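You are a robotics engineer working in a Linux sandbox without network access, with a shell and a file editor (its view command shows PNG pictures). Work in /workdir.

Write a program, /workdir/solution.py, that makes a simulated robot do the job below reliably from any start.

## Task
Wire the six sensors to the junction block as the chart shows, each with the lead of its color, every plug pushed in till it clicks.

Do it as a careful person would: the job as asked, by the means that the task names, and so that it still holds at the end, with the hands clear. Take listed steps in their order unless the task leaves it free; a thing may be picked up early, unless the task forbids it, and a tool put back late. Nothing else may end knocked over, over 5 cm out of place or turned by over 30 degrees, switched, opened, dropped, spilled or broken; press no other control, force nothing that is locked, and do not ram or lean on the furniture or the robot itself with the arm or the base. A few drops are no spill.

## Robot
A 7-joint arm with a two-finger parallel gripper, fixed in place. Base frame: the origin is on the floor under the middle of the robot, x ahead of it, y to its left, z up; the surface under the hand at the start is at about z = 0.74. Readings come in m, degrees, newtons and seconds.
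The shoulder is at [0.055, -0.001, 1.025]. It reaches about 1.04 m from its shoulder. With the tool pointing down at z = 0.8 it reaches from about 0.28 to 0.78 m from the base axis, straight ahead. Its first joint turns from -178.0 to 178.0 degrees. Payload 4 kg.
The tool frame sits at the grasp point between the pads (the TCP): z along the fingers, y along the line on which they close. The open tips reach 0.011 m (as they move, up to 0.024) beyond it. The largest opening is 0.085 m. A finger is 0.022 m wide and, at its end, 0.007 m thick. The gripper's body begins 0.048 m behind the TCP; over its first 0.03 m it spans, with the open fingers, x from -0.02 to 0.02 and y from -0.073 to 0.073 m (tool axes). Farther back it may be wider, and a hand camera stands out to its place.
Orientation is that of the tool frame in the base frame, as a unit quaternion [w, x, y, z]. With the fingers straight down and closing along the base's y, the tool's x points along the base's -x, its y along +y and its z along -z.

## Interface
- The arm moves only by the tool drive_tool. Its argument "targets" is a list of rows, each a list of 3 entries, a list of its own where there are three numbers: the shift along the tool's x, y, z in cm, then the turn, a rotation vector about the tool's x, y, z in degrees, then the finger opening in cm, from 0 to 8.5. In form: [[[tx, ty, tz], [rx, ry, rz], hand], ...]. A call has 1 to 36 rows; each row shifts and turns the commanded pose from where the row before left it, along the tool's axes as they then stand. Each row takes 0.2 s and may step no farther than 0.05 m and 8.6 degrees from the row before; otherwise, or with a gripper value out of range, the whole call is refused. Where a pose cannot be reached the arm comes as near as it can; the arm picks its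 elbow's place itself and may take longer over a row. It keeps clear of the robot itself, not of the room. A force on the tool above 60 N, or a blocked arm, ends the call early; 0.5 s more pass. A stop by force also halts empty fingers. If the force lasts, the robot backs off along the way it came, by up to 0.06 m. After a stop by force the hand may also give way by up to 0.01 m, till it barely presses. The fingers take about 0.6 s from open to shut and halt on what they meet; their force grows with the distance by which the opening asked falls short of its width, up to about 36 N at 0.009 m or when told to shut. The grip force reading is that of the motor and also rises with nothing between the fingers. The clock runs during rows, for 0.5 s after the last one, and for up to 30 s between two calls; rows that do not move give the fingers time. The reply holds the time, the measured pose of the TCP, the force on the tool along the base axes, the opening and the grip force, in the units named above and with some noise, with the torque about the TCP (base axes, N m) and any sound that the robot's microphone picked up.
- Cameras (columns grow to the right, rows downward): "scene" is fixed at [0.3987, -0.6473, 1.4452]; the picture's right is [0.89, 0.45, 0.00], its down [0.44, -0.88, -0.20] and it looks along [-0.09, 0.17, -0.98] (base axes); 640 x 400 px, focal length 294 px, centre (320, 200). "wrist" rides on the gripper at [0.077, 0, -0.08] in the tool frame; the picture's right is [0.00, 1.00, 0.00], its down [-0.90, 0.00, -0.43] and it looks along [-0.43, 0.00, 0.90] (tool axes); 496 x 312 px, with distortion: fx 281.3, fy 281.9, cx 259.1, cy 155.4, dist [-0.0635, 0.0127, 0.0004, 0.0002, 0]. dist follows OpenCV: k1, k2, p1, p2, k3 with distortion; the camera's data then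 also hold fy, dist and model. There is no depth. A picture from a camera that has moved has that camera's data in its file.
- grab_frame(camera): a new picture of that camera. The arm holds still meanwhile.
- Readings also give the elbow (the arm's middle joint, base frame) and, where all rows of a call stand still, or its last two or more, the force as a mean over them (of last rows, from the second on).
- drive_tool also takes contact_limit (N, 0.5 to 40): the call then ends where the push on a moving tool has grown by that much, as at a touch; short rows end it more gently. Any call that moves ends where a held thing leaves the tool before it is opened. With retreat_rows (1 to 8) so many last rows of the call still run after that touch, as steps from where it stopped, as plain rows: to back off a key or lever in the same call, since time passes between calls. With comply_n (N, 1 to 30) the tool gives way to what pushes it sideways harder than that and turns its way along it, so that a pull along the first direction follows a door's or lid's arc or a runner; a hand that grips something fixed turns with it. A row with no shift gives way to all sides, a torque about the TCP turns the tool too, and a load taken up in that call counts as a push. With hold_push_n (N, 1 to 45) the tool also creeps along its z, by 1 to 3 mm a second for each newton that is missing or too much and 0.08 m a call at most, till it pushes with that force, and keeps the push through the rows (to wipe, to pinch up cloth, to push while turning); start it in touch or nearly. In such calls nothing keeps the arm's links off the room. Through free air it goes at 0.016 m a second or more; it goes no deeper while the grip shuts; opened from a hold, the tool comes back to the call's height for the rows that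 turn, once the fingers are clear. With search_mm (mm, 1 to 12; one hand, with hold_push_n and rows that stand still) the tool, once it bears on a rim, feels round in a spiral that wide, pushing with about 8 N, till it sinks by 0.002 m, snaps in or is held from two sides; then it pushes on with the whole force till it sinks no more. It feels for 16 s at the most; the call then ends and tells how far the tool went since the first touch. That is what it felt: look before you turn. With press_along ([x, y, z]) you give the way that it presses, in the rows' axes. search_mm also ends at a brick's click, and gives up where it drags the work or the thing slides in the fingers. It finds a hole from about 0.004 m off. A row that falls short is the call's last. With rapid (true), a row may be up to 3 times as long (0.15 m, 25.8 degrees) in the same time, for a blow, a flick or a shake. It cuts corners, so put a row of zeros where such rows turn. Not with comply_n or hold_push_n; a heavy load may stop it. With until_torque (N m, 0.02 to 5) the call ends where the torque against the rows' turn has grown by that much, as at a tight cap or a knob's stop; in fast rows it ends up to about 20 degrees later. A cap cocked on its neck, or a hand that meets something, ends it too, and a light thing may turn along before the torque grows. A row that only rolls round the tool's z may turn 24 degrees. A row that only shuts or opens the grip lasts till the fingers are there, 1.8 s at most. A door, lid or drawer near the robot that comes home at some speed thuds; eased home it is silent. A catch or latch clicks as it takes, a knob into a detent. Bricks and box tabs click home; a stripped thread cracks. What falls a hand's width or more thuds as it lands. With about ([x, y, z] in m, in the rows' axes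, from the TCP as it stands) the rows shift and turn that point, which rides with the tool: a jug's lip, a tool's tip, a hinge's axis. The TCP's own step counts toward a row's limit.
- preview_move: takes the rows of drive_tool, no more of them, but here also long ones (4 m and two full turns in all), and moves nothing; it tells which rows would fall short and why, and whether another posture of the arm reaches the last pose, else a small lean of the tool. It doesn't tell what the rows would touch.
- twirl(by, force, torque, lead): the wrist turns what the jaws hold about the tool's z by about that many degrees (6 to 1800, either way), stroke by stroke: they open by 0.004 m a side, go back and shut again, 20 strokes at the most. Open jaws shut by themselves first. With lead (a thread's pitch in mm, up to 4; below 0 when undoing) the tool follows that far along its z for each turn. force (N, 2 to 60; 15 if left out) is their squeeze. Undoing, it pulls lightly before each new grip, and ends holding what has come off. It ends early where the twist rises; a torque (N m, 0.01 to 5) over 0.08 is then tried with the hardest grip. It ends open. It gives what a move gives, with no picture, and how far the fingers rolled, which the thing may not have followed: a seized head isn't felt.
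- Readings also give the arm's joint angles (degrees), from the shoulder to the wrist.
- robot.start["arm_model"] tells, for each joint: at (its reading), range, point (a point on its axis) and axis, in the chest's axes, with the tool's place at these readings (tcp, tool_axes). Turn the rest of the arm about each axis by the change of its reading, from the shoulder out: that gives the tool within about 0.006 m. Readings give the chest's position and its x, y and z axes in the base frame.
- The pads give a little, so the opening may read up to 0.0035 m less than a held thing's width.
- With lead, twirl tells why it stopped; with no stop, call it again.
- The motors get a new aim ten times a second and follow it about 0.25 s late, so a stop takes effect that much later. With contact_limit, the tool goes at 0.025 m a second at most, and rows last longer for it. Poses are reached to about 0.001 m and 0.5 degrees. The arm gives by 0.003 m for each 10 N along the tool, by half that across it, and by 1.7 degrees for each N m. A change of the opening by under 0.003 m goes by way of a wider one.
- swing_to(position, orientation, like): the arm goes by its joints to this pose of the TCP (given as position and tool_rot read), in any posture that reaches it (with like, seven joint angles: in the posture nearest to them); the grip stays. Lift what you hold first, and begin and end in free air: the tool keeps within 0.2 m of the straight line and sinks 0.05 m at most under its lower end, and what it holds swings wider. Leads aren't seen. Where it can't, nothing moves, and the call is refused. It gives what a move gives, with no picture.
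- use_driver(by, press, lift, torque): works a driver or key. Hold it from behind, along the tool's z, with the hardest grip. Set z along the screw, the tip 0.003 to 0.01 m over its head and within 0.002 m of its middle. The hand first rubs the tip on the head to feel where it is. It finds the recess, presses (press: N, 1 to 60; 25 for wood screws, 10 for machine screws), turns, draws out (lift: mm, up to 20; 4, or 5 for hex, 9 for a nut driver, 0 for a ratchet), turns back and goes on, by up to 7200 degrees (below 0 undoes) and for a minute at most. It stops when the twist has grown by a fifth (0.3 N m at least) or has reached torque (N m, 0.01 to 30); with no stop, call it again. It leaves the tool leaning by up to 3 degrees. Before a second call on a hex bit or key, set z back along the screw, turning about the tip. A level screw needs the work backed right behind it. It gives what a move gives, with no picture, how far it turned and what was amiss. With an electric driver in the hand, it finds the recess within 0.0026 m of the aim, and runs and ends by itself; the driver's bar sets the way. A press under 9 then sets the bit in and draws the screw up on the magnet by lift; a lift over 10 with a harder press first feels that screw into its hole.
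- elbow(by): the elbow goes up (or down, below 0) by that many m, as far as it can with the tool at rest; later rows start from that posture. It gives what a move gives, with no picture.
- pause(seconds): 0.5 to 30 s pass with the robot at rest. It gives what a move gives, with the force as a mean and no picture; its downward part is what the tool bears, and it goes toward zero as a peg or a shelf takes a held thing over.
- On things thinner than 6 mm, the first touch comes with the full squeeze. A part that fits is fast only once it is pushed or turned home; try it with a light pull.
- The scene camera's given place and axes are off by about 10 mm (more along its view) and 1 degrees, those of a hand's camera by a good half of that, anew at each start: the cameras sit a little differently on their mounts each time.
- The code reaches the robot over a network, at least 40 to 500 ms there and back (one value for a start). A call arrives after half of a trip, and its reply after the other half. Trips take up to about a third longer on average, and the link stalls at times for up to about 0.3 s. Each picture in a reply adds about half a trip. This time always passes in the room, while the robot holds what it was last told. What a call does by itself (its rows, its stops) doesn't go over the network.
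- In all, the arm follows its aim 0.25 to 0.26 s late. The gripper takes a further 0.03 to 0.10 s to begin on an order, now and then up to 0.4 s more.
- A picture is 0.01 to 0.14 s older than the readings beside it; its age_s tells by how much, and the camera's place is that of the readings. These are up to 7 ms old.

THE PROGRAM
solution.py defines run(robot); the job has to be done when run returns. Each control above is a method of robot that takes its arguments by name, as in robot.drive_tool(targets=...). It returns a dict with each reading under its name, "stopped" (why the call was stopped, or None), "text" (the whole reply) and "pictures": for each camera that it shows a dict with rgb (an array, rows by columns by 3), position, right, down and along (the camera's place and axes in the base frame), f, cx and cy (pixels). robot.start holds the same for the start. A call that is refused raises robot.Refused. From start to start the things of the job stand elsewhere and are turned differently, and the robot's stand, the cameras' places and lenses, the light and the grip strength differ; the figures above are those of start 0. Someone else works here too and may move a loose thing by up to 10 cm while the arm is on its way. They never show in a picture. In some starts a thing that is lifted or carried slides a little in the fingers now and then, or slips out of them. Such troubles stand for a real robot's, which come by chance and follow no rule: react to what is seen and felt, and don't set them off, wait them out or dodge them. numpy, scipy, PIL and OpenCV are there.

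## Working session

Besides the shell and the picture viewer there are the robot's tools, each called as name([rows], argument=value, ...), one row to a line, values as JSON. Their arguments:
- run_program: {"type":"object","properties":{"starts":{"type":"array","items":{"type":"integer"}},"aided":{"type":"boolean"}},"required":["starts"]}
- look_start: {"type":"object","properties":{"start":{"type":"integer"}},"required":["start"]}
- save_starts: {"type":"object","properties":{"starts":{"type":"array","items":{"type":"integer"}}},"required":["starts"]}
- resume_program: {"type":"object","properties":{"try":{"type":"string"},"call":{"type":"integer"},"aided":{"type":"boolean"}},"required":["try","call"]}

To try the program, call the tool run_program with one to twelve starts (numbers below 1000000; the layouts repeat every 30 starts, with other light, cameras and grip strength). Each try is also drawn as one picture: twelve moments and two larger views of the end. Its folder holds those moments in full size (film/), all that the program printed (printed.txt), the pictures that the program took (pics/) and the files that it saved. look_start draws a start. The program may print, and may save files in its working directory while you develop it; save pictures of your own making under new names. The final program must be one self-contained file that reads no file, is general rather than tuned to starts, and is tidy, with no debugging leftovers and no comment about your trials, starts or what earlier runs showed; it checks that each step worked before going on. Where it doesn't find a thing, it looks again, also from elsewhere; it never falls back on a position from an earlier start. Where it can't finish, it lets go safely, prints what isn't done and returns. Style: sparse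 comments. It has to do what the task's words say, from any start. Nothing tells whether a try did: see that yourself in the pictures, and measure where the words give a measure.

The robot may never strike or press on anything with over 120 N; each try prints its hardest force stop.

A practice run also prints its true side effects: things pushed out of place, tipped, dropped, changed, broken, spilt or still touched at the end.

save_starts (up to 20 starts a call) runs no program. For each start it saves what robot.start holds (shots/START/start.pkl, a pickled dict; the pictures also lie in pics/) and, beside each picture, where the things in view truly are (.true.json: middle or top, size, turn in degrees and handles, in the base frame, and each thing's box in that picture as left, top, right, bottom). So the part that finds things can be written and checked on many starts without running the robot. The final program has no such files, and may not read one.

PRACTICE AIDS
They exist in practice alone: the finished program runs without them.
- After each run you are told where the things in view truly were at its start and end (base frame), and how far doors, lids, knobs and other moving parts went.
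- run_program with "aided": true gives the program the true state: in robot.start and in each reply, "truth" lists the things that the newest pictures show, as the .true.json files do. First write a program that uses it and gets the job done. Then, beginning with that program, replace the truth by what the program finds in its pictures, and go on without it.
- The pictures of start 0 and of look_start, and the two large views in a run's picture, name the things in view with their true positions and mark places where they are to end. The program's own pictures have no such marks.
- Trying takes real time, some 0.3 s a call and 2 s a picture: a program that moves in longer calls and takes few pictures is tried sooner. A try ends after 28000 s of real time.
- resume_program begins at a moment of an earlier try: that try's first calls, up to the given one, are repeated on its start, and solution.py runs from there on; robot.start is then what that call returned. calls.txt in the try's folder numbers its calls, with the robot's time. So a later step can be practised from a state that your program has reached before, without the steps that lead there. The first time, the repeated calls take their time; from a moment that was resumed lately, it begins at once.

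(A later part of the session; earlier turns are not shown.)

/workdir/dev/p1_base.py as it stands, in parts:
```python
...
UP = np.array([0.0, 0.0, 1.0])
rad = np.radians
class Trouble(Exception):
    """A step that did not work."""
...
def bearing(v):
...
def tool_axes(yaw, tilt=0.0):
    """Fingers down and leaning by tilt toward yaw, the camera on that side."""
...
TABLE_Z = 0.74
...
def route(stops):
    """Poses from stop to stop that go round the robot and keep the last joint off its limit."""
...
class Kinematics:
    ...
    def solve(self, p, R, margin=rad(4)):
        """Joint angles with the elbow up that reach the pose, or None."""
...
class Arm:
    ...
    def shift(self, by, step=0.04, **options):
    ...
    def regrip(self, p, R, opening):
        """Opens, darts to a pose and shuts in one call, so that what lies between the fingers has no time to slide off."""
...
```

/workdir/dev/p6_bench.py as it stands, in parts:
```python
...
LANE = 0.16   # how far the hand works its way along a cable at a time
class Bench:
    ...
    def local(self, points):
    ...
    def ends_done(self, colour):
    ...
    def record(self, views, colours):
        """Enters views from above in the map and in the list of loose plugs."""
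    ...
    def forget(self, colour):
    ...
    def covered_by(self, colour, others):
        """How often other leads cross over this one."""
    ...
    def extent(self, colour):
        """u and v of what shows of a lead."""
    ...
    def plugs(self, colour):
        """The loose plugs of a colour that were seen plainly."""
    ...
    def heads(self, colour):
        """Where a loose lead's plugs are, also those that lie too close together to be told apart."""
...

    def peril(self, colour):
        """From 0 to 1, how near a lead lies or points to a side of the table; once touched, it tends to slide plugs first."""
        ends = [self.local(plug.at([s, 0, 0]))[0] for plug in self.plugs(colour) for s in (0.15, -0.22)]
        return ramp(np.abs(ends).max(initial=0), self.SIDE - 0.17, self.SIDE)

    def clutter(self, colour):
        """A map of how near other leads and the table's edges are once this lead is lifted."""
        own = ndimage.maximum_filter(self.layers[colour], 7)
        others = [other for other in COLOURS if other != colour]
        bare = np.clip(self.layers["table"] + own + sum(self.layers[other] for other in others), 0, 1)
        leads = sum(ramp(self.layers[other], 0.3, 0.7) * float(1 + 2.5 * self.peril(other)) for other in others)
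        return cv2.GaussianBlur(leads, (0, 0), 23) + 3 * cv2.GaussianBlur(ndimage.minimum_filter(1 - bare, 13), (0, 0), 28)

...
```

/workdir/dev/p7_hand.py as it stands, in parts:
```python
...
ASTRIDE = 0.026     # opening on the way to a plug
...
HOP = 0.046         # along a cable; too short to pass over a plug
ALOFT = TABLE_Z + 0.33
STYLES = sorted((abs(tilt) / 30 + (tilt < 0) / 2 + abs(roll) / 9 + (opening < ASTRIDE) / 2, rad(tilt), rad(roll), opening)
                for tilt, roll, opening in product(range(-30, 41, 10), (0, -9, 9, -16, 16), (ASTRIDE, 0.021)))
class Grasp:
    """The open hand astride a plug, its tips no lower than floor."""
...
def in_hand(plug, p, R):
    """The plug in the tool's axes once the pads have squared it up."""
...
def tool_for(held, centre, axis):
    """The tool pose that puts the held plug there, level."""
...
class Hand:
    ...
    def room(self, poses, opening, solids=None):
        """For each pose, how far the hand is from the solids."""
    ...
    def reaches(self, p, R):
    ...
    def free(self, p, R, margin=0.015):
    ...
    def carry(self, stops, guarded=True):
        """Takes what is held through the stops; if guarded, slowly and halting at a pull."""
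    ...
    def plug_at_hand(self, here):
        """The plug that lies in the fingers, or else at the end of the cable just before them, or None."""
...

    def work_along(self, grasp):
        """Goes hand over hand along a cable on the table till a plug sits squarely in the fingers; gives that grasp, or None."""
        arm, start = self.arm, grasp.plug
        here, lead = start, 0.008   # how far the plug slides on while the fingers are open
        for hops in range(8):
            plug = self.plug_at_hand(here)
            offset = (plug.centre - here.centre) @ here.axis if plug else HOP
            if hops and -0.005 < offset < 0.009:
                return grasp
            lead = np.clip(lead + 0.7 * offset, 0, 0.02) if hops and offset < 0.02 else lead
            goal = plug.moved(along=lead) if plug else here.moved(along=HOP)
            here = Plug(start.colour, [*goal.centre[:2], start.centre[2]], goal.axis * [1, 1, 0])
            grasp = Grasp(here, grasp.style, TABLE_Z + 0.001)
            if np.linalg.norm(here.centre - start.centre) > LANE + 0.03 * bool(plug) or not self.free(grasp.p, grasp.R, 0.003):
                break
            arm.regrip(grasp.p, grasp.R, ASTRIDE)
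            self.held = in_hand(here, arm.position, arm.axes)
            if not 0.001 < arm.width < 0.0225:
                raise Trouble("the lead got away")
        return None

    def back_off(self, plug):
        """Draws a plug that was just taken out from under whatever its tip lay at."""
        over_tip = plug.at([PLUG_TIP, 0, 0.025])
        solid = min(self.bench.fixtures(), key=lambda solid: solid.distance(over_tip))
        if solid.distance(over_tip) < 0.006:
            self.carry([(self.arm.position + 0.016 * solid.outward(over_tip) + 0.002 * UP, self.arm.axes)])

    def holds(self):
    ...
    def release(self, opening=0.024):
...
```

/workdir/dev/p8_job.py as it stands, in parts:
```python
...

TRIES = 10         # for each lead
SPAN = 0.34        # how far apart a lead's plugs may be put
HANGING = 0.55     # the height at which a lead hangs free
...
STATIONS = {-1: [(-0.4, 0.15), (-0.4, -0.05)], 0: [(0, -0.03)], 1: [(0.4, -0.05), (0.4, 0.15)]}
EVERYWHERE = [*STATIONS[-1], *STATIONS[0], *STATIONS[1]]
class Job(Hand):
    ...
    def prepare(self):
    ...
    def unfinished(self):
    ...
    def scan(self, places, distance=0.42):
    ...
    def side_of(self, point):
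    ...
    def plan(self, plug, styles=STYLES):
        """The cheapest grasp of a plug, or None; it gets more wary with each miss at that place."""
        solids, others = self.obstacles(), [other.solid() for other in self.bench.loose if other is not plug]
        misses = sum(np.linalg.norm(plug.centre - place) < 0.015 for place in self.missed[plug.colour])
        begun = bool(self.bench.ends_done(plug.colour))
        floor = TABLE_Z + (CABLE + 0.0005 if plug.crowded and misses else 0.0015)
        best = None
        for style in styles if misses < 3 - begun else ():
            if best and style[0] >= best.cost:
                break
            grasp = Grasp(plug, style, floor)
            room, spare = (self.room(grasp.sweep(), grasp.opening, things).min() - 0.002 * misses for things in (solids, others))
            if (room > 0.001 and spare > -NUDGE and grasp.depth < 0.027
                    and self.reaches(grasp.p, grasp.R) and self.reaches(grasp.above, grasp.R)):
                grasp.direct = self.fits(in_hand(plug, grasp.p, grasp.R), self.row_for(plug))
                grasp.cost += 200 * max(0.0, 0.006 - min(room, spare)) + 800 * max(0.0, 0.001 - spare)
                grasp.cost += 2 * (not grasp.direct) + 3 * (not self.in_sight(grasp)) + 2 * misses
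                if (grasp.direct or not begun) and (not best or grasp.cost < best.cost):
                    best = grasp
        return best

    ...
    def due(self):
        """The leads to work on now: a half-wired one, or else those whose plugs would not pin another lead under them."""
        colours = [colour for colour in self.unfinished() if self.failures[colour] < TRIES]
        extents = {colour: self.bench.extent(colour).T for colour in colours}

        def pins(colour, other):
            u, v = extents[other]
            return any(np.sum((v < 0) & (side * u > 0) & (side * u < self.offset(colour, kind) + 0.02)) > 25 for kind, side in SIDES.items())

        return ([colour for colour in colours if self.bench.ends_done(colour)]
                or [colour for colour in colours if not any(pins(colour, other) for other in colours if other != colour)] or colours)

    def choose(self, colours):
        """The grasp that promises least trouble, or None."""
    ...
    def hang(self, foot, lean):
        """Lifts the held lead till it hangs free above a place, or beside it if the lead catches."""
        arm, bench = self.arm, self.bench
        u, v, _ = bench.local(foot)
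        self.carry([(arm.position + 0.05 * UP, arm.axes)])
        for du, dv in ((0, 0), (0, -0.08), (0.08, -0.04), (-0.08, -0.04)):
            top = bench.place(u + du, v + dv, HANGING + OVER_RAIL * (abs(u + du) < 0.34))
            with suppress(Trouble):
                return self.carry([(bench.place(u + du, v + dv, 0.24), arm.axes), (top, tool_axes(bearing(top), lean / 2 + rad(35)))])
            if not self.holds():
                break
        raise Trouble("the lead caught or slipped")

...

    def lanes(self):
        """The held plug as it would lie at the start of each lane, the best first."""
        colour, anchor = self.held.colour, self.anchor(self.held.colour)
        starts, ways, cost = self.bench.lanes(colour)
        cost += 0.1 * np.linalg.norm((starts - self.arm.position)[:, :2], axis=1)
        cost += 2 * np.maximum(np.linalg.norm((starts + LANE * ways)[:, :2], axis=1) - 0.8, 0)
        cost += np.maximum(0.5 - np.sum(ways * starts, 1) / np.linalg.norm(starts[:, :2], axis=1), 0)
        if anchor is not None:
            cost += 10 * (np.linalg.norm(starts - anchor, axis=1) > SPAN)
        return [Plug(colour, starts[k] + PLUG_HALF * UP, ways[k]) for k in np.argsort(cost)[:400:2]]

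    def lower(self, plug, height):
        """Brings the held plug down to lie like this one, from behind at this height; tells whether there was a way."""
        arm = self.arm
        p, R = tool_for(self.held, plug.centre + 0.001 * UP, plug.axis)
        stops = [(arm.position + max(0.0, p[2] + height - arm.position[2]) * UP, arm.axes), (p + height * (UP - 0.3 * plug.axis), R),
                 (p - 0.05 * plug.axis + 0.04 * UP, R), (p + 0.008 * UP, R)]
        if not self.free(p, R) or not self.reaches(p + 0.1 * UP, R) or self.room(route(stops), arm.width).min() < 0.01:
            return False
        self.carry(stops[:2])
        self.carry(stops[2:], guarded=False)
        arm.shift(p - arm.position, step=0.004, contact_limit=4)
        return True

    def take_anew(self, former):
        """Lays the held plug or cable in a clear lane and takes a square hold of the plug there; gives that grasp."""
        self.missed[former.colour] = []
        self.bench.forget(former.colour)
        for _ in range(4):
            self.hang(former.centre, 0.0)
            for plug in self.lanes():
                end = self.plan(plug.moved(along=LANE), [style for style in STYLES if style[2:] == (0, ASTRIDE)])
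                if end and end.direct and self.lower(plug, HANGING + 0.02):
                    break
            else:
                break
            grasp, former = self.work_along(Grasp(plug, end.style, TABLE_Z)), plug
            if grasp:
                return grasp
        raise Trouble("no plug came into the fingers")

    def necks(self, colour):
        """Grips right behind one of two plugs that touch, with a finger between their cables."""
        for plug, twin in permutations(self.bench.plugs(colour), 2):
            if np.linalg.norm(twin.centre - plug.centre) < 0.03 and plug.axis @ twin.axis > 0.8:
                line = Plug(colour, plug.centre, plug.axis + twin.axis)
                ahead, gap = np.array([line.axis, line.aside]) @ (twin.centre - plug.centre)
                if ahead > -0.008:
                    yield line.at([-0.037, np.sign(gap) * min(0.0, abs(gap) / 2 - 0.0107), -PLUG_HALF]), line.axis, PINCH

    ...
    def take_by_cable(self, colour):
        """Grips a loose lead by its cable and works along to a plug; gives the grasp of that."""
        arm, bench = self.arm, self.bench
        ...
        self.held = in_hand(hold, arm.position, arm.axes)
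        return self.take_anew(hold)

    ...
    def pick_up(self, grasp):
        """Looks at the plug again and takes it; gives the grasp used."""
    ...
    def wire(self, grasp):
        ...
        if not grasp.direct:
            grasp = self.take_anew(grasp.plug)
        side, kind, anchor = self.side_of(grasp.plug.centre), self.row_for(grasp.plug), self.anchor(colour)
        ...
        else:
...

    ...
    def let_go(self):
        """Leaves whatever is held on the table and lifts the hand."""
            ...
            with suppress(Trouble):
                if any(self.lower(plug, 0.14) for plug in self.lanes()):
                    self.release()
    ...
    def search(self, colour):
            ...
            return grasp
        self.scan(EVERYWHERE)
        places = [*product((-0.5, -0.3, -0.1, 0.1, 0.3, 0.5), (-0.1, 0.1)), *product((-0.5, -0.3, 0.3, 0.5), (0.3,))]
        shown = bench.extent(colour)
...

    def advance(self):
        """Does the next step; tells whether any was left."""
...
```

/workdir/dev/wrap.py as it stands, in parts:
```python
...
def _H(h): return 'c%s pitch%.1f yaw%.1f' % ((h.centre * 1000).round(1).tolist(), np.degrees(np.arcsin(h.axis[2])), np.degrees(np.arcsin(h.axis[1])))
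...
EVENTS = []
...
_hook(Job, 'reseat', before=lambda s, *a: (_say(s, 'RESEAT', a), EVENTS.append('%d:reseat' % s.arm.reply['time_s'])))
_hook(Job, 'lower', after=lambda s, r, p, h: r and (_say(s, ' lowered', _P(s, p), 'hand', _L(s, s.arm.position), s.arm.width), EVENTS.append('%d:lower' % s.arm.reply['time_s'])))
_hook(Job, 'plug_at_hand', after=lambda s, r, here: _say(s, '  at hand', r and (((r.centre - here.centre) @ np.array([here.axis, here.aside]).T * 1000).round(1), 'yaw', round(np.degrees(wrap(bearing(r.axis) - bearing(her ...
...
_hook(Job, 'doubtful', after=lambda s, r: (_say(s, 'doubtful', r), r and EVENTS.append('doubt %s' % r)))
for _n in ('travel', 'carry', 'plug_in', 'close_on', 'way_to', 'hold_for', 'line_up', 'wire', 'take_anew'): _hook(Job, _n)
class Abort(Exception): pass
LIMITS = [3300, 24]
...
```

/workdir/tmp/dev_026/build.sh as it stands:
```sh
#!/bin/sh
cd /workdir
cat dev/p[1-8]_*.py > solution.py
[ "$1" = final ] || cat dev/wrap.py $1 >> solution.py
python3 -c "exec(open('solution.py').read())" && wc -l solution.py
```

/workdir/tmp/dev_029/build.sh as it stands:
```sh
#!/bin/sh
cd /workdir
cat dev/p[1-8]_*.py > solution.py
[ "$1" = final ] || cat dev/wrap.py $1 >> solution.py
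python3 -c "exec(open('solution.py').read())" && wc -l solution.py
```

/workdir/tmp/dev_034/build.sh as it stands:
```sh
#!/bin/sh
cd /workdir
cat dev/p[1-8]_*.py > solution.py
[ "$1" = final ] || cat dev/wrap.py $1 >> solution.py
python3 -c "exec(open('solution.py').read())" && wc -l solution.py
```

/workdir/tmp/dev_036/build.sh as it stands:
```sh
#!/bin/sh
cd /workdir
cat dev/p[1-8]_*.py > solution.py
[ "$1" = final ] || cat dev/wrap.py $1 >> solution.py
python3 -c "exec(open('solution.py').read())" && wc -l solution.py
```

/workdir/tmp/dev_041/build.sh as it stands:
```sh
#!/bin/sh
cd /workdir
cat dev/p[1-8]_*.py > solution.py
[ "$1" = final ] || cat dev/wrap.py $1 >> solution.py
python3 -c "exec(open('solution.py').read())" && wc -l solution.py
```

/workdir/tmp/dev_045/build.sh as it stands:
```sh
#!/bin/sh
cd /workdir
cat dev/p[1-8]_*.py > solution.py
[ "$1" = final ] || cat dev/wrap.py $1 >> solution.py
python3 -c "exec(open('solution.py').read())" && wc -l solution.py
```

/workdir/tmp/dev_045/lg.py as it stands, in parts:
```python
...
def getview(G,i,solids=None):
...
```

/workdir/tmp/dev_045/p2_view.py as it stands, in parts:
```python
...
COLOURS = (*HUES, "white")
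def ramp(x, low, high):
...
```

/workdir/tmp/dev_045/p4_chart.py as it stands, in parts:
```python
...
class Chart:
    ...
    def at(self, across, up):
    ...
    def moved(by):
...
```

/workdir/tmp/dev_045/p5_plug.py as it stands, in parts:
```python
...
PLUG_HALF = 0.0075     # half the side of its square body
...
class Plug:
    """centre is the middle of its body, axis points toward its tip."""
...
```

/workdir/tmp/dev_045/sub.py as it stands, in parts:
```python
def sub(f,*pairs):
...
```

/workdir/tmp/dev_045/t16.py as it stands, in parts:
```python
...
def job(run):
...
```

View /workdir/tmp/a.png

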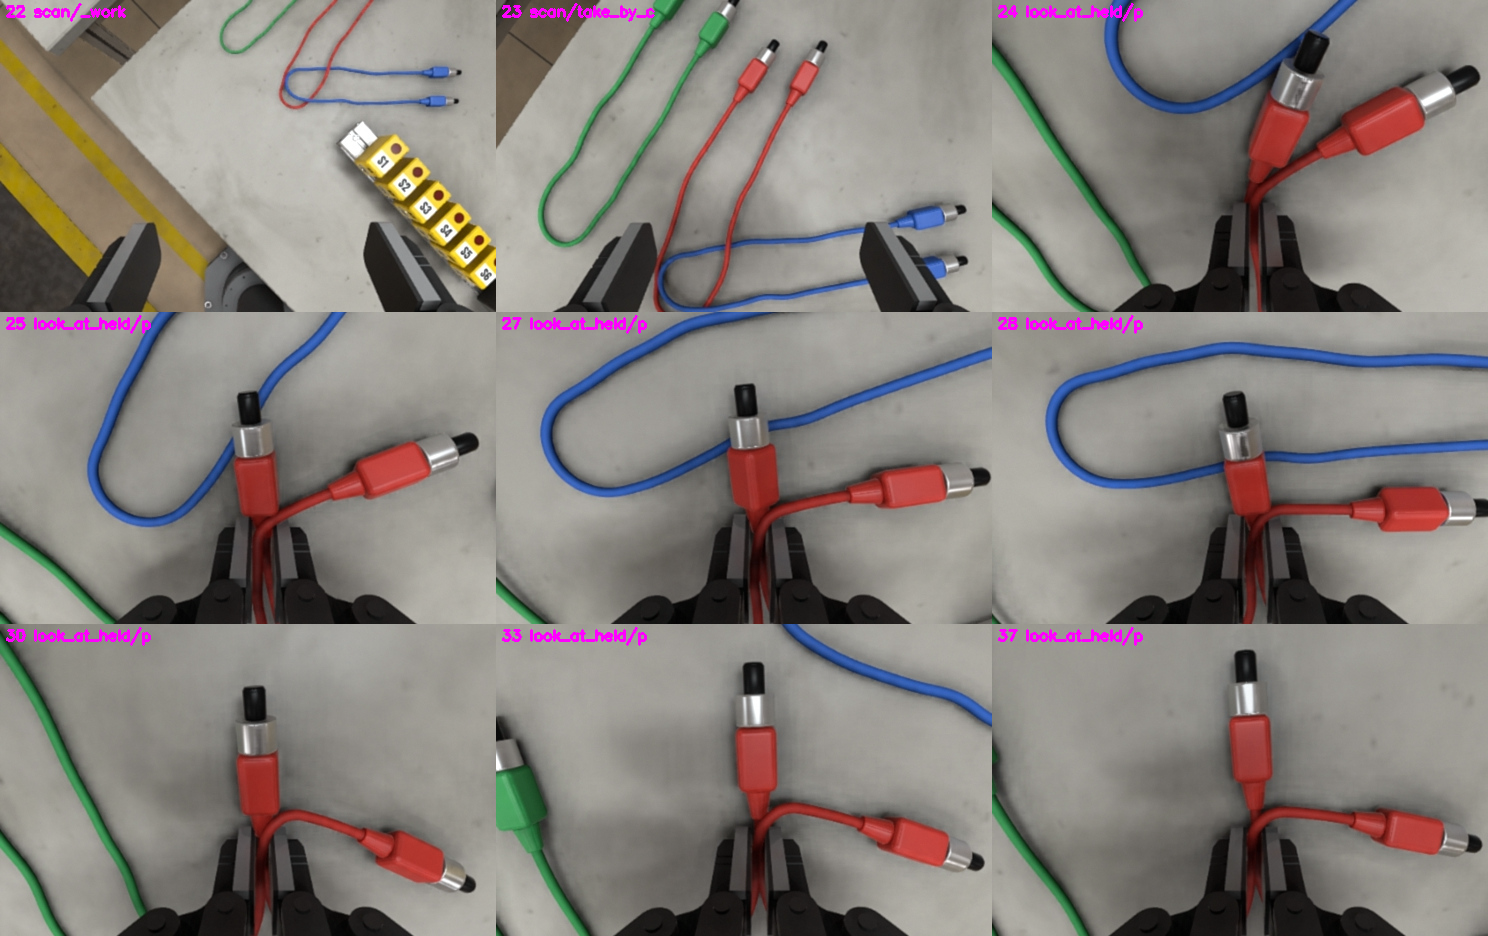

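```bash
cd /workdir/dev; python3 - <<'EOF'
from sub import sub
sub('p7_hand.py',
("    def work_along(", "    def back_off("),
'''    def work_along(self, grasp):
        """Goes hand over hand along a cable on the table till a plug sits squarely in the fingers; gives that grasp, or None."""
        arm, start = self.arm, grasp.plug
        here, aimed, lead = start, None, 0.008   # lead: how far the plug slides on while the fingers are open
        for hops in range(9):
            plug = self.plug_at_hand(here)
            if not plug and aimed is not None and 0.007 < arm.width < 0.009:   # they hold its nose
                plug = here.moved(along=-0.03)
            offset = (plug.centre - here.centre) @ here.axis if plug else None
            if plug and hops and abs(offset - 0.0015) < 0.005 + 0.0007 * hops:
                return grasp
            if plug and aimed is not None:
                if offset < 0.02:
                    lead = np.clip(lead + 0.7 * offset, -0.015, 0.02)
                elif offset > aimed - 0.012:
                    arm.shift(0.012 * UP)   # over a second cable that a finger drags along
            goal, aimed = plug.moved(along=lead) if plug else here.moved(along=HOP), offset
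            here = Plug(start.colour, [*goal.centre[:2], start.centre[2]], goal.axis * [1, 1, 0])
            grasp = Grasp(here, grasp.style, TABLE_Z + 0.0003)
            if np.linalg.norm(here.centre - start.centre) > LANE + 0.05 * bool(plug) or not self.free(grasp.p, grasp.R, 0.003):
                break
            arm.regrip(grasp.p, grasp.R, ASTRIDE)
            self.held = in_hand(here, arm.position, arm.axes)
            if not 0.001 < arm.width < 0.0225:
                raise Trouble("the lead got away")
        return None

''')
sub('p6_bench.py',
("    def peril(", "    def clutter("),
'''    def astray(self, colour):
        """Whether a lead has slid to the table's edge, where its plugs can't be made out."""
        u, v, _ = self.local(np.reshape(self.heads(colour), (-1, 3))).T
        return len(self.plugs(colour)) < 2 and np.any((abs(u) > self.SIDE - 0.06) | (v < self.FRONT + 0.03))

    def peril(self, colour):
        """From 0 to 1, how near a lead lies or points to a side of the table; once touched, it tends to slide plugs first."""
        ends = [plug.at([s, 0, 0]) for plug in self.plugs(colour) for s in (0.15, -0.22)] + self.heads(colour)
        return ramp(max((abs(self.local(end)[0]) for end in ends), default=0), self.SIDE - 0.17, self.SIDE)

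''')
sub('p8_job.py',
"TRIES = 10 ", "TRIES = 16 ",
("    def lanes(", "    def necks("),
'''    def lanes(self):
        """The held plug as it would lie at the start of each lane, the best first."""
        colour, anchor = self.held.colour, self.anchor(self.held.colour)
        starts, ways, cost = self.bench.lanes(colour)
        behind, beyond = (np.linalg.norm((starts + s * ways)[:, :2], axis=1) for s in (-LANE, LANE))
        cost += 0.1 * np.linalg.norm((starts - self.arm.position)[:, :2], axis=1)
        cost += np.maximum(0.48 - behind, 0) + 1.5 * np.maximum(beyond - 0.77, 0) + 3 * np.maximum(LANE - beyond + behind, 0)
        if anchor is not None:
            cost += 10 * (np.linalg.norm(starts - anchor, axis=1) > SPAN)
        return [Plug(colour, starts[k] + (PLUG_HALF - 0.0015) * UP, ways[k]) for k in np.argsort(cost)[:600:2]]

    def lower(self, plug, height=0.14):
        """Brings the held plug down to lie like this one, from behind at this height; tells whether there was a way."""
        arm = self.arm
        p, R = tool_for(self.held, plug.centre + 0.0025 * UP, plug.axis)
        top, q = p + height * (UP - 0.3 * plug.axis), self.kinematics.solve(p, R)
        stops = [(arm.position + max(0.0, top[2] - arm.position[2]) * UP, arm.axes),
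                 (top, R if top[2] < ALOFT else tool_axes(bearing(top), rad(35))),
                 (p + 0.12 * (UP - 0.55 * plug.axis), R), (p + 0.04 * (UP - plug.axis), R), (p + 0.008 * UP, R)]
        if (not self.free(p, R) or abs(q[5]) < rad(15) or not self.reaches(p + 0.1 * UP, R)
                or self.room(route(stops), arm.width).min() < 0.01):
            return False
        self.carry(stops[:2])
        self.carry(stops[2:], guarded=False)
        arm.shift(p - arm.position, step=0.004, contact_limit=4)
        return True

    def enter_lane(self, hanging):
        """Brings the held plug, or a lead that hangs by its cable, down in a clear lane; gives the grasp to be had there."""
        for plug in self.lanes():
            end = self.plan(plug.moved(along=LANE), [style for style in STYLES if style[2:] == (0, ASTRIDE)])
            if end and end.direct:
                grasp = Grasp(plug, end.style, TABLE_Z + 0.0003)
                if hanging:
                    self.held = in_hand(plug, grasp.p, grasp.R)
                if self.lower(plug, HANGING + 0.02) if hanging else self.lower(plug):
                    return grasp
        raise Trouble("no place to lay the lead")

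    def take_anew(self, colour):
        """Trades a hold on a cable, or a poor one on a plug, for a square hold of the plug; gives that grasp."""
        self.missed[colour] = []
        self.bench.forget(colour)
        for _ in range(5):
            by_cable = not self.holds()
            if by_cable:
                self.hang(self.arm.position, 0.0)
            grasp = self.work_along(self.enter_lane(by_cable))
            if grasp:
                return grasp
        raise Trouble("no plug came into the fingers")

''',
"        return self.take_anew(hold)", "        return self.take_anew(colour)",
"self.take_anew(grasp.plug)", "self.take_anew(colour)",
"self.lower(plug, 0.14) for", "self.lower(plug) for",
"            if not self.holds():\n                break\n        raise Trouble(\"the lead caught or slipped\")", "            if arm.width < 0.001 or self.holds() != by_plug:\n                break\n        raise Trouble(\"the lead caught or slipped\")",
"        u, v, _ = bench.local(foot)\n", "        (u, v, _), by_plug = bench.local(foot), self.holds()\n",
("        \"\"\"The leads to work on now:", "        colours = [colour for colour in self.unfinished() if"),
'''        """The leads to work on now: a half-wired one, one about to fall, or those whose plugs would not pin another lead."""
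''',
'''                or [colour for colour in colours if not any(''',
'''                or [colour for colour in colours if self.failures[colour] < 4 and self.bench.astray(colour)]
                or [colour for colour in colours if not any(''',
("        self.scan(EVERYWHERE)\n        places = [*product", "    def advance("),
'''        if not bench.astray(colour):
            self.scan(EVERYWHERE)
        for head in bench.heads(colour)[:2]:
            if not self.choose([colour]):
                self.scan([bench.local(head)[:2]], 0.3)
        shown = bench.extent(colour)
        for place in (*product((-0.5, -0.3, -0.1, 0.1, 0.3, 0.5), (-0.1, 0.1)), *product((-0.5, -0.3, 0.3, 0.5), (0.3,))):
            if not bench.heads(colour) and (not len(shown) or np.linalg.norm(shown - place, axis=1).min() < 0.12):
                self.scan([place], 0.3)
        self.failures[colour] += TRIES // 3 * (not len(bench.extent(colour)))
        return self.choose([colour])

''',
"grasp.cost += 2 * (not grasp.direct)", "grasp.cost += 4 * (not grasp.direct)",
)
sub('wrap.py', "after=lambda s, r, p, h: r and", "after=lambda s, r, p, h=0: r and", "'wire', 'take_anew'", "'wire', 'take_anew', 'enter_lane'")
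EOF
cd ..; dev/build.sh; python3 dev/t23.py 041_start217,blue,1378 041_start224,red,1115  040_start187,white,1315 040_start207,orange,1028 036_start162,blue,938 040_start187,white,530 036_start153,blue,470 046_start247,orange,262 046_start251,red,242
cat > dev/t24.py <<'EOF'
# replays the scans of runs: which leads count as astray / heads
from t16 import *
import time
for run in sys.argv[1:]:
    G,J=job(run); B=J.bench; V=G['views']; i=0; out=[]
    while i<len(V):
        if V[i][0].startswith('scan') and ('wire' in V[i][0] or 'work' in V[i][0].split('/')[1]):
            j=i
            while j+1<len(V) and V[j+1][0]==V[i][0] and V[j+1][1]-V[j][1]<12: j+=1
            vs=[getview(G,k)[0] for k in range(i,j+1)]
            un=J.unfinished(); B.record(vs,un)
            for c in un:
                if not B.ends_done(c) and B.astray(c): out.append((round(V[j][1]),c,[B.local(h).round(2)[:2].tolist() for h in B.heads(c)]))
            i=j
        i+=1
    print(run,out,flush=True)
EOF
timeout 400 python3 dev/t24.py 041_start210 041_start212 041_start214 & timeout 400 python3 dev/t24.py 041_start217 041_start224 041_start228; wait
```

```text
1955 solution.py
041_start217,blue,1378 [-0.27  0.32  0.55] 0.3
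   0 [-0.46  0.04] y-15 b0.00 n0.00 tilt 0 r 0.76 0.4
   1 [-0.44  0.04] y-15 b0.00 n0.00 tilt 0 r 0.75 0.4
041_start224,red,1115 [-0.35  0.22  0.55] 0.4
   0 [-0.4   0.02] y0 b0.00 n0.00 tilt 0 r 0.77 0.4
   1 [-0.42  0.04] y-14 b0.00 n0.00 tilt 0 r 0.77 0.4
040_start187,white,1315 [0.42 0.09 0.55] 0.3
   0 [0.4  0.02] y15 b0.00 n0.00 tilt 10 r 0.76 0.4
   1 [ 0.4 -0. ] y15 b0.00 n0.00 tilt 0 r 0.75 0.4
040_start207,orange,1028 [0.49 0.15 0.55] 0.3
   0 [0.4  0.02] y14 b0.00 n0.00 tilt 10 r 0.76 0.4
   1 [0.44 0.  ] y14 b0.00 n0.00 tilt 10 r 0.76 0.4
036_start162,blue,938 [-0.33  0.07  0.55] 0.3
   0 [-0.4  0. ] y15 b0.00 n0.00 tilt 10 r 0.77 0.4
   2 [-0.44 -0.  ] y0 b0.00 n0.00 tilt 10 r 0.77 0.4
040_start187,white,530 [0.4  0.09 0.55] 0.3
   0 [0.42 0.02] y15 b0.00 n0.00 tilt 10 r 0.78 0.3
   1 [0.4  0.02] y15 b0.00 n0.00 tilt 10 r 0.76 0.3
036_start153,blue,470 [-0.32  0.06  0.55] 0.3
   0 [-0.38  0.02] y0 b0.00 n0.00 tilt 0 r 0.76 0.3
   1 [-0.38  0.04] y-15 b0.00 n0.00 tilt 0 r 0.75 0.3
046_start247,orange,262 [0.49 0.18 0.55] 0.3
   0 [0.38 0.  ] y0 b0.00 n0.00 tilt 10 r 0.76 0.3
   1 [0.38 0.02] y0 b0.00 n0.00 tilt 10 r 0.78 0.3
046_start251,red,242 [-0.49  0.06  0.55] 0.2
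   1 [-0.46  0.02] y-14 b0.00 n0.00 tilt 10 r 0.77 0.3
   2 [-0.44  0.  ] y-14 b0.00 n0.00 tilt 0 r 0.74 0.4
041_start210 [(526, 'red', [[-0.6, 0.14]]), (659, 'red', [[-0.6, 0.14]])]
041_start217 []
041_start224 []
041_start212 []
041_start228 []
041_start214 []
```

```bash
cd /workdir; cat > dev/x_walk.py <<'EOF'

def _work(self):
    self.prepare()
    order = list(np.random.default_rng(int(self.robot.start['joint angles'][0] * 10) % 1000 + int(abs(self.bench.origin[0]) * 1000) + 1).permutation(COLOURS))
    self.scan(EVERYWHERE)
    order = [str(c) for c in order if self.bench.covered_by(c, [o for o in COLOURS if o != c]) == 0]
    colour = order[0]
    for n in range(6):
        if self.arm.reply['time_s'] > 400: break
        try:
            g = None
            if n == 0:
                styles = [s for s in STYLES if abs(s[2]) > 0.1 and abs(s[1]) > 0.3]
                styles = styles[int(abs(self.bench.origin[1]) * 1000) % len(styles):]
                g = next((g for g in (self.plan(p, styles) for p in self.bench.plugs(colour)) if g), None)
            if g:
                self.back_off(self.pick_up(g).plug)
                g = self.take_anew(colour)
            else:
                g = self.take_by_cable(colour)
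            EVENTS.append('%d:OK %s %s' % (self.arm.reply['time_s'], colour, _H(self.held)))
            self.release()
        except Trouble:
            self.let_go()
        self.scan(STATIONS[self.side_of(self.arm.position)])
        self.scan(STATIONS[self.side_of(self.arm.position)])
        if not len(self.bench.extent(colour)): colour = order[1]
Job.work = _work
LIMITS[:] = [520, 30]
EOF
dev/build.sh dev/x_walk.py
```

```text
1984 solution.py
```

run_program(starts=[240,241,243,244,247,251,253,254])

```text
start 240: the program ran to its end; ended at 484 s after 190 calls; force stops 0; side effects: cw orange lead a on the floor; cw orange lead b on the floor; cw red lead a on the floor; cw red lead b on the floor; picture: runs/047_start240/film.png
truly, at the start (base frame, m): yellow lead middle [0.111, -0.444, 0.743]; yellow plug middle [0.2, -0.544, 0.747], turned -148.0 degrees; yellow plug middle [0.162, -0.568, 0.747], turned -148.0 degrees; green lead middle [0.76, 0.114, 0.743]; green plug middle [0.882, 0.057, 0.747], turned -125.0 degrees; green plug middle [0.856, 0.02, 0.747], turned -125.0 degrees; orange lead middle [0.079, -0.726, 0.743]; orange plug middle [0.196, -0.791, 0.747], turned -128.0 degrees; orange plug middle [0.168, -0.826, 0.747], turned -128.0 degrees; blue lead middle [0.661, -0.066, 0.743]; blue plug middle [0.747, -0.162, 0.747], turned -138.0 degrees; blue plug middle [0.714, -0.192, 0.747], turned -138.0 degrees; red lead middle [0.714, 0.06, 0.743]; red plug middle [0.83, -0.008, 0.747], turned -130.0 degrees; red plug middle [0.801, -0.043, 0.747], turned -130.0 degrees; white lead middle [0.109, -0.542, 0.743]
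truly, at the end (base frame, m): yellow lead middle [0.111, -0.444, 0.743]; yellow plug middle [0.2, -0.544, 0.747], turned -148.0 degrees; yellow plug middle [0.162, -0.568, 0.747], turned -148.0 degrees; green lead middle [0.501, 0.027, 0.745]; green plug middle [0.516, -0.119, 0.747], turned 45.0 degrees; green plug middle [0.529, 0.038, 0.749], turned -109.0 degrees; blue lead middle [0.676, -0.068, 0.743]; blue plug middle [0.735, -0.183, 0.747], turned -152.0 degrees; blue plug middle [0.72, -0.194, 0.747], turned -143.0 degrees; white lead middle [0.109, -0.542, 0.743]; white plug middle [0.191, -0.652, 0.747], turned -162.0 degrees; white plug middle [0.148, -0.665, 0.747], turned -162.0 degrees
Not wired: the yellow, green, orange, blue, red, white lead
cpu 46 views 44  480.7  ['144:lower', '148:OK orange c[4.6, 0.1, 21.5] pitch12.8 yaw0.1', '169:drag orange', '234:lower', '240:OK orange c[6.8, -0.0, 21.6] pitch13.9 yaw1.3', '261:drag green', '332:lower', '394:lower', '456:lower', '460:work_along:the lead got away']

start 241: the program ran to its end; ended at 425 s after 217 calls; force stops 0; side effects: none; picture: runs/047_start241/film.png
truly, at the start (base frame, m): yellow lead middle [0.12, -0.505, 0.744]; yellow plug middle [0.246, -0.553, 0.747], turned -138.0 degrees; yellow plug middle [0.213, -0.583, 0.747], turned -138.0 degrees; green lead middle [0.791, 0.005, 0.743]; green plug middle [0.904, -0.067, 0.747], turned -132.0 degrees; green plug middle [0.874, -0.1, 0.747], turned -132.0 degrees; orange lead middle [0.145, -0.711, 0.743]; orange plug middle [0.255, -0.787, 0.747], turned -134.0 degrees; orange plug middle [0.224, -0.819, 0.747], turned -134.0 degrees; blue lead middle [0.668, -0.117, 0.744]; blue plug middle [0.692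, -0.251, 0.747], turned -177.0 degrees; blue plug middle [0.649, -0.247, 0.747], turned -177.0 degrees; red lead middle [0.72, -0.071, 0.744]; red plug middle [0.832, -0.126, 0.747], turned -133.0 degrees; red plug middle [0.823, -0.166, 0.747], turned -128.0 degrees; white lead middle [-0.013, -0.514, 0.743]
truly, at the end (base frame, m): yellow lead middle [0.15, -0.538, 0.743]; yellow plug middle [0.234, -0.644, 0.747], turned -170.0 degrees; yellow plug middle [0.2, -0.649, 0.747], turned -160.0 degrees; green lead middle [0.791, 0.005, 0.743]; green plug middle [0.904, -0.067, 0.747], turned -132.0 degrees; green plug middle [0.874, -0.1, 0.747], turned -132.0 degrees; orange lead middle [0.144, -0.719, 0.743]; orange plug middle [0.261, -0.793, 0.748], turned -130.0 degrees; orange plug middle [0.224, -0.82, 0.747], turned -131.0 degrees; blue lead middle [0.668, -0.117, 0.744]; blue plug middle [0.692, -0.251, 0.747], turned -177.0 degrees; blue plug middle [0.649, -0.247, 0.747], turned -177.0 degrees; red lead middle [0.72, -0.071, 0.744]; red plug middle [0.832, -0.126, 0.747], turned -133.0 degrees; red plug middle [0.823, -0.166, 0.747], turned -128.0 degrees; white lead middle [0.013, -0.569, 0.748]
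Not wired: the yellow, green, orange, blue, red, white lead
cpu 54 views 54  422.6  ['131:lower', '137:OK white c[-4.4, 0.4, 19.0] pitch-2.8 yaw0.2', '156:drag white', '212:lower', '222:OK white c[-5.1, 0.5, 17.8] pitch-1.2 yaw0.3', '243:drag white', '301:lower', '315:OK white c[0.9, -0.1, 19.0] pitch-1.5 yaw0.2', '334:drag white', '391:lower', '402:OK white c[-4.5, 0.5, 18.1] pitch-3.0 yaw0.1']

start 243: the program ran to its end; ended at 219 s after 124 calls; force stops 0; side effects: none; picture: runs/047_start243/film.png
truly, at the start (base frame, m): yellow lead middle [0.045, -0.501, 0.743]; yellow plug middle [0.146, -0.589, 0.747], turned -141.0 degrees; yellow plug middle [0.111, -0.617, 0.747], turned -141.0 degrees; green lead middle [0.781, 0.07, 0.74]; green plug middle [0.84, -0.05, 0.747], turned -163.0 degrees; green plug middle [0.797, -0.063, 0.747], turned -163.0 degrees; orange lead middle [0.032, -0.787, 0.743]; orange plug middle [0.162, -0.818, 0.747], turned -113.0 degrees; orange plug middle [0.144, -0.86, 0.747], turned -113.0 degrees; blue lead middle [0.582, -0.115, 0.743]; blue plug middle [0.675, -0.211, 0.747], turned -146.0 degrees; blue plug middle [0.638, -0.237, 0.747], turned -146.0 degrees; red lead middle [0.656, -0.006, 0.743]; red plug middle [0.75, -0.101, 0.747], turned -145.0 degrees; red plug middle [0.713, -0.127, 0.747], turned -145.0 degrees; white lead middle [0.05, -0.617, 0.743]
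truly, at the end (base frame, m): yellow lead middle [0.045, -0.501, 0.743]; yellow plug middle [0.146, -0.589, 0.747], turned -141.0 degrees; yellow plug middle [0.111, -0.617, 0.747], turned -141.0 degrees; green lead middle [0.781, 0.07, 0.74]; green plug middle [0.84, -0.05, 0.747], turned -163.0 degrees; green plug middle [0.797, -0.063, 0.747], turned -163.0 degrees; orange lead middle [0.032, -0.787, 0.743]; orange plug middle [0.162, -0.818, 0.747], turned -113.0 degrees; orange plug middle [0.144, -0.86, 0.747], turned -113.0 degrees; blue lead middle [0.582, -0.115, 0.743]; blue plug middle [0.675, -0.211, 0.747], turned -146.0 degrees; blue plug middle [0.638, -0.237, 0.747], turned -146.0 degrees; red lead middle [0.656, -0.006, 0.743]; red plug middle [0.75, -0.101, 0.747], turned -145.0 degrees; red plug middle [0.713, -0.127, 0.747], turned -145.0 degrees; white lead middle [0.05, -0.617, 0.743]
Not wired: the yellow, green, orange, blue, red, white lead
cpu 56 views 39  216.0  ['108:drag white', '108:hold_for:the lead offers no hold', '129:drag white', '129:hold_for:the lead offers no hold', '145:drag white', '145:hold_for:the lead offers no hold', '165:drag white', '165:hold_for:the lead offers no hold', '183:drag white', '183:hold_for:the lead offers no hold', '199:drag white', '199:hold_for:the lead offers no hold']

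start 244: the program ran to its end; ended at 428 s after 158 calls; force stops 0; side effects: none; picture: runs/047_start244/film.png
truly, at the start (base frame, m): yellow lead middle [0.099, -0.56, 0.744]; yellow plug middle [0.221, -0.59, 0.747], turned -150.0 degrees; yellow plug middle [0.182, -0.612, 0.747], turned -150.0 degrees; green lead middle [0.743, -0.093, 0.745]; green plug middle [0.83, -0.194, 0.747], turned -151.0 degrees; green plug middle [0.79, -0.216, 0.747], turned -151.0 degrees; orange lead middle [0.094, -0.744, 0.743]; orange plug middle [0.192, -0.835, 0.747], turned -143.0 degrees; orange plug middle [0.156, -0.862, 0.747], turned -143.0 degrees; blue lead middle [0.609, -0.203, 0.743]; blue plug middle [0.664, -0.316, 0.747], turned -149.0 degrees; blue plug middle [0.625, -0.339, 0.747], turned -149.0 degrees; red lead middle [0.73, 0.011, 0.743]; red plug middle [0.78, -0.113, 0.747], turned -167.0 degrees; red plug middle [0.736, -0.123, 0.747], turned -167.0 degrees; white lead middle [0.206, -0.637, 0.745]
truly, at the end (base frame, m): yellow lead middle [0.099, -0.56, 0.744]; yellow plug middle [0.221, -0.59, 0.747], turned -150.0 degrees; yellow plug middle [0.182, -0.612, 0.747], turned -150.0 degrees; green lead middle [0.747, -0.102, 0.745]; green plug middle [0.83, -0.194, 0.747], turned -152.0 degrees; green plug middle [0.795, -0.234, 0.747], turned -156.0 degrees; orange lead middle [0.094, -0.744, 0.743]; orange plug middle [0.192, -0.835, 0.747], turned -143.0 degrees; orange plug middle [0.156, -0.862, 0.747], turned -143.0 degrees; blue lead middle [0.623, -0.062, 0.756]; blue plug middle [0.68, -0.017, 0.747], turned -177.0 degrees; blue plug middle [0.659, 0.067, 0.747], turned 124.0 degrees; red lead middle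 [0.728, 0.0, 0.743]; red plug middle [0.782, -0.119, 0.747], turned -166.0 degrees; red plug middle [0.749, -0.134, 0.747], turned -163.0 degrees; white lead middle [0.206, -0.637, 0.745]
Not wired: the yellow, green, orange, blue, red, white lead
cpu 51 views 38  424.1  ['225:lower', '230:OK blue c[0.6, 0.5, 18.3] pitch1.8 yaw0.4', '253:drag blue', '325:lower', '392:lower', '401:work_along:the lead got away']

start 247: the program ran to its end; ended at 525 s after 190 calls; force stops 0; side effects: cw yellow lead is still touched; picture: runs/047_start247/film.png
truly, at the start (base frame, m): yellow lead middle [0.53, -0.368, 0.743]; yellow plug middle [0.663, -0.34, 0.747], turned -93.0 degrees; yellow plug middle [0.661, -0.385, 0.747], turned -93.0 degrees; green lead middle [0.379, 0.429, 0.745]; green plug middle [0.494, 0.5, 0.747], turned -68.0 degrees; green plug middle [0.509, 0.457, 0.749], turned -67.0 degrees; orange lead middle [0.618, -0.541, 0.743]; orange plug middle [0.75, -0.515, 0.747], turned -114.0 degrees; orange plug middle [0.732, -0.556, 0.747], turned -114.0 degrees; blue lead middle [0.555, 0.291, 0.743]; blue plug middle [0.687, 0.269, 0.747], turned -109.0 degrees; blue plug middle [0.672, 0.226, 0.747], turned -109.0 degrees; red lead middle [0.472, 0.42, 0.743]; red plug middle [0.608, 0.431, 0.747], turned -93.0 degrees; red plug middle [0.599, 0.387, 0.747], turned -90.0 degrees; white lead middle [0.519, -0.5, 0.743]
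truly, at the end (base frame, m): yellow lead middle [0.615, -0.39, 1.159]; yellow plug middle [0.615, -0.395, 0.949], turned 91.0 degrees; green lead middle [0.379, 0.429, 0.745]; green plug middle [0.494, 0.5, 0.747], turned -68.0 degrees; green plug middle [0.509, 0.457, 0.749], turned -67.0 degrees; orange lead middle [0.624, -0.581, 0.743]; orange plug middle [0.742, -0.643, 0.747], turned -156.0 degrees; orange plug middle [0.715, -0.647, 0.747], turned -143.0 degrees; blue lead middle [0.555, 0.291, 0.743]; blue plug middle [0.687, 0.269, 0.747], turned -109.0 degrees; blue plug middle [0.672, 0.226, 0.747], turned -109.0 degrees; red lead middle [0.472, 0.42, 0.743]; red plug middle [0.608, 0.431, 0.747], turned -93.0 degrees; red plug middle [0.599, 0.387, 0.747], turned -90.0 degrees; white lead middle [0.844, -0.548, 0.743]; white plug middle [0.971, -0.584, 0.747], turned -109.0 degrees
ABORTED
cpu 45 views 46  501.7  ['166:lower', '171:OK yellow c[-4.4, 0.2, 18.9] pitch12.0 yaw0.4', '189:drag yellow', '258:lower', '272:OK yellow c[-2.8, -0.1, 19.4] pitch12.2 yaw0.8', '293:drag yellow', '353:lower', '417:lower', '490:lower']

start 251: the program ran to its end; ended at 417 s after 165 calls; force stops 0; side effects: none; picture: runs/047_start251/film.png
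truly, at the start (base frame, m): yellow lead middle [0.112, -0.577, 0.744]; yellow plug middle [0.24, -0.568, 0.747], turned -134.0 degrees; yellow plug middle [0.208, -0.6, 0.747], turned -134.0 degrees; green lead middle [0.793, -0.104, 0.743]; green plug middle [0.842, -0.229, 0.747], turned -168.0 degrees; green plug middle [0.798, -0.238, 0.747], turned -167.0 degrees; orange lead middle [0.068, -0.774, 0.743]; orange plug middle [0.191, -0.827, 0.747], turned -123.0 degrees; orange plug middle [0.167, -0.865, 0.747], turned -123.0 degrees; blue lead middle [0.593, -0.111, 0.743]; blue plug middle [0.712, -0.174, 0.747], turned -128.0 degrees; blue plug middle [0.684, -0.21, 0.747], turned -128.0 degrees; red lead middle [0.701, 0.005, 0.743]; red plug middle [0.781, -0.103, 0.748], turned -153.0 degrees; red plug middle [0.74, -0.123, 0.747], turned -153.0 degrees; white lead middle [0.149, -0.718, 0.743]
truly, at the end (base frame, m): yellow lead middle [0.112, -0.577, 0.744]; yellow plug middle [0.24, -0.568, 0.747], turned -134.0 degrees; yellow plug middle [0.208, -0.6, 0.747], turned -134.0 degrees; green lead middle [0.789, -0.105, 0.743]; green plug middle [0.842, -0.229, 0.747], turned -168.0 degrees; green plug middle [0.797, -0.238, 0.747], turned -167.0 degrees; orange lead middle [0.068, -0.774, 0.743]; orange plug middle [0.191, -0.827, 0.747], turned -123.0 degrees; orange plug middle [0.167, -0.865, 0.747], turned -123.0 degrees; blue lead middle [0.636, -0.149, 0.743]; red lead middle [0.685, -0.1, 0.756]; red plug middle [0.5, -0.101, 0.747], turned -79.0 degrees; red plug middle [0.691, -0.164, 0.748], turned -135.0 degrees; white lead middle [0.149, -0.718, 0.743]; white plug middle [0.283, -0.735, 0.747], turned -107.0 degrees; white plug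 middle [0.27, -0.778, 0.747], turned -107.0 degrees
Not wired: the yellow, green, orange, blue, red, white lead
cpu 50 views 39  412.6  ['173:lower', '178:work_along:the lead got away', '201:drag red', '272:lower', '281:OK red c[0.4, 0.4, 21.7] pitch22.0 yaw-0.4', '303:drag red', '378:lower', '390:work_along:the lead got away']

start 253: the program ran to its end; ended at 463 s after 209 calls; force stops 0; side effects: none; picture: runs/047_start253/film.png
truly, at the start (base frame, m): yellow lead middle [0.088, -0.545, 0.743]; yellow plug middle [0.195, -0.628, 0.747], turned -140.0 degrees; yellow plug middle [0.161, -0.656, 0.747], turned -140.0 degrees; green lead middle [0.718, -0.109, 0.744]; green plug middle [0.851, -0.128, 0.747], turned -104.0 degrees; green plug middle [0.838, -0.167, 0.747], turned -112.0 degrees; orange lead middle [0.104, -0.749, 0.743]; orange plug middle [0.211, -0.817, 0.747], turned -172.0 degrees; orange plug middle [0.166, -0.824, 0.747], turned -172.0 degrees; blue lead middle [0.57, -0.129, 0.752]; blue plug middle [0.623, -0.243, 0.747], turned -154.0 degrees; blue plug middle [0.583, -0.263, 0.747], turned -154.0 degrees; red lead middle [0.661, -0.135, 0.744]; red plug middle [0.773, -0.205, 0.748], turned -132.0 degrees; red plug middle [0.752, -0.234, 0.747], turned -128.0 degrees; white lead middle [0.017, -0.601, 0.743]
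truly, at the end (base frame, m): yellow lead middle [0.027, -0.556, 0.751]; yellow plug middle [0.135, -0.645, 0.749], turned -137.0 degrees; yellow plug middle [0.118, -0.537, 0.751], turned -45.0 degrees; green lead middle [0.718, -0.109, 0.744]; green plug middle [0.851, -0.128, 0.747], turned -104.0 degrees; green plug middle [0.838, -0.167, 0.747], turned -112.0 degrees; orange lead middle [0.104, -0.749, 0.743]; orange plug middle [0.211, -0.817, 0.747], turned -172.0 degrees; orange plug middle [0.166, -0.824, 0.747], turned -172.0 degrees; blue lead middle [0.57, -0.129, 0.752]; blue plug middle [0.623, -0.243, 0.747], turned -154.0 degrees; blue plug middle [0.583, -0.263, 0.747], turned -154.0 degrees; red lead middle [0.661, -0.135, 0.744]; red plug middle [0.773, -0.205, 0.748], turned -132.0 degrees; red plug middle [0.752, -0.234, 0.747], turned -128.0 degrees; white lead middle [0.021, -0.608, 0.743]
Not wired: the yellow, green, orange, blue, red, white lead
cpu 56 views 51  459.4  ['152:lower', '160:OK yellow c[-5.0, -0.5, 19.3] pitch10.5 yaw-0.6', '180:drag yellow', '241:lower', '252:OK yellow c[-5.3, -0.4, 18.9] pitch12.1 yaw0.2', '271:drag yellow', '338:lower', '348:work_along:the lead got away', '368:drag yellow', '429:lower', '440:OK yellow c[1.3, -0.3, 20.5] pitch13.0 yaw0.2']

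start 254: the program ran to its end; ended at 499 s after 209 calls; force stops 1, the hardest at 60 N; side effects: cw yellow lead a on the floor; cw yellow lead b on the floor; cw white lead a on the floor; cw white lead b on the floor; picture: runs/047_start254/film.png
truly, at the start (base frame, m): yellow lead middle [0.317, -0.56, 0.743]; yellow plug middle [0.386, -0.677, 0.747], turned -171.0 degrees; yellow plug middle [0.342, -0.683, 0.747], turned -171.0 degrees; green lead middle [0.728, -0.082, 0.746]; green plug middle [0.866, -0.081, 0.747], turned -99.0 degrees; green plug middle [0.851, -0.127, 0.748], turned -95.0 degrees; orange lead middle [0.124, -0.693, 0.743]; orange plug middle [0.232, -0.772, 0.747], turned -136.0 degrees; orange plug middle [0.2, -0.803, 0.747], turned -136.0 degrees; blue lead middle [0.645, -0.136, 0.743]; blue plug middle [0.756, -0.214, 0.747], turned -132.0 degrees; blue plug middle [0.728, -0.237, 0.747], turned -134.0 degrees; red lead middle [0.713, -0.068, 0.743]; red plug middle [0.816, -0.152, 0.748], turned -139.0 degrees; red plug middle [0.784, -0.182, 0.747], turned -137.0 degrees; white lead middle [0.083, -0.615, 0.744]
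truly, at the end (base frame, m): green lead middle [0.728, -0.082, 0.746]; green plug middle [0.866, -0.081, 0.747], turned -99.0 degrees; green plug middle [0.851, -0.127, 0.748], turned -95.0 degrees; orange lead middle [0.256, -0.899, 0.743]; blue lead middle [0.645, -0.136, 0.743]; blue plug middle [0.756, -0.214, 0.747], turned -132.0 degrees; blue plug middle [0.728, -0.237, 0.747], turned -134.0 degrees; red lead middle [0.713, -0.068, 0.743]; red plug middle [0.816, -0.152, 0.748], turned -139.0 degrees; red plug middle [0.784, -0.182, 0.747], turned -137.0 degrees
Not wired: the yellow, green, orange, blue, red, white lead
cpu 51 views 49  495.9  ['159:lower', '176:OK white c[10.1, 1.0, 23.1] pitch8.8 yaw0.4', '199:drag white', '267:lower', '278:work_along:the lead got away', '298:drag yellow', '371:lower', '375:OK yellow c[-3.7, -0.0, 19.5] pitch10.9 yaw0.3', '396:drag yellow', '461:lower', '473:work_along:the lead got away']
```

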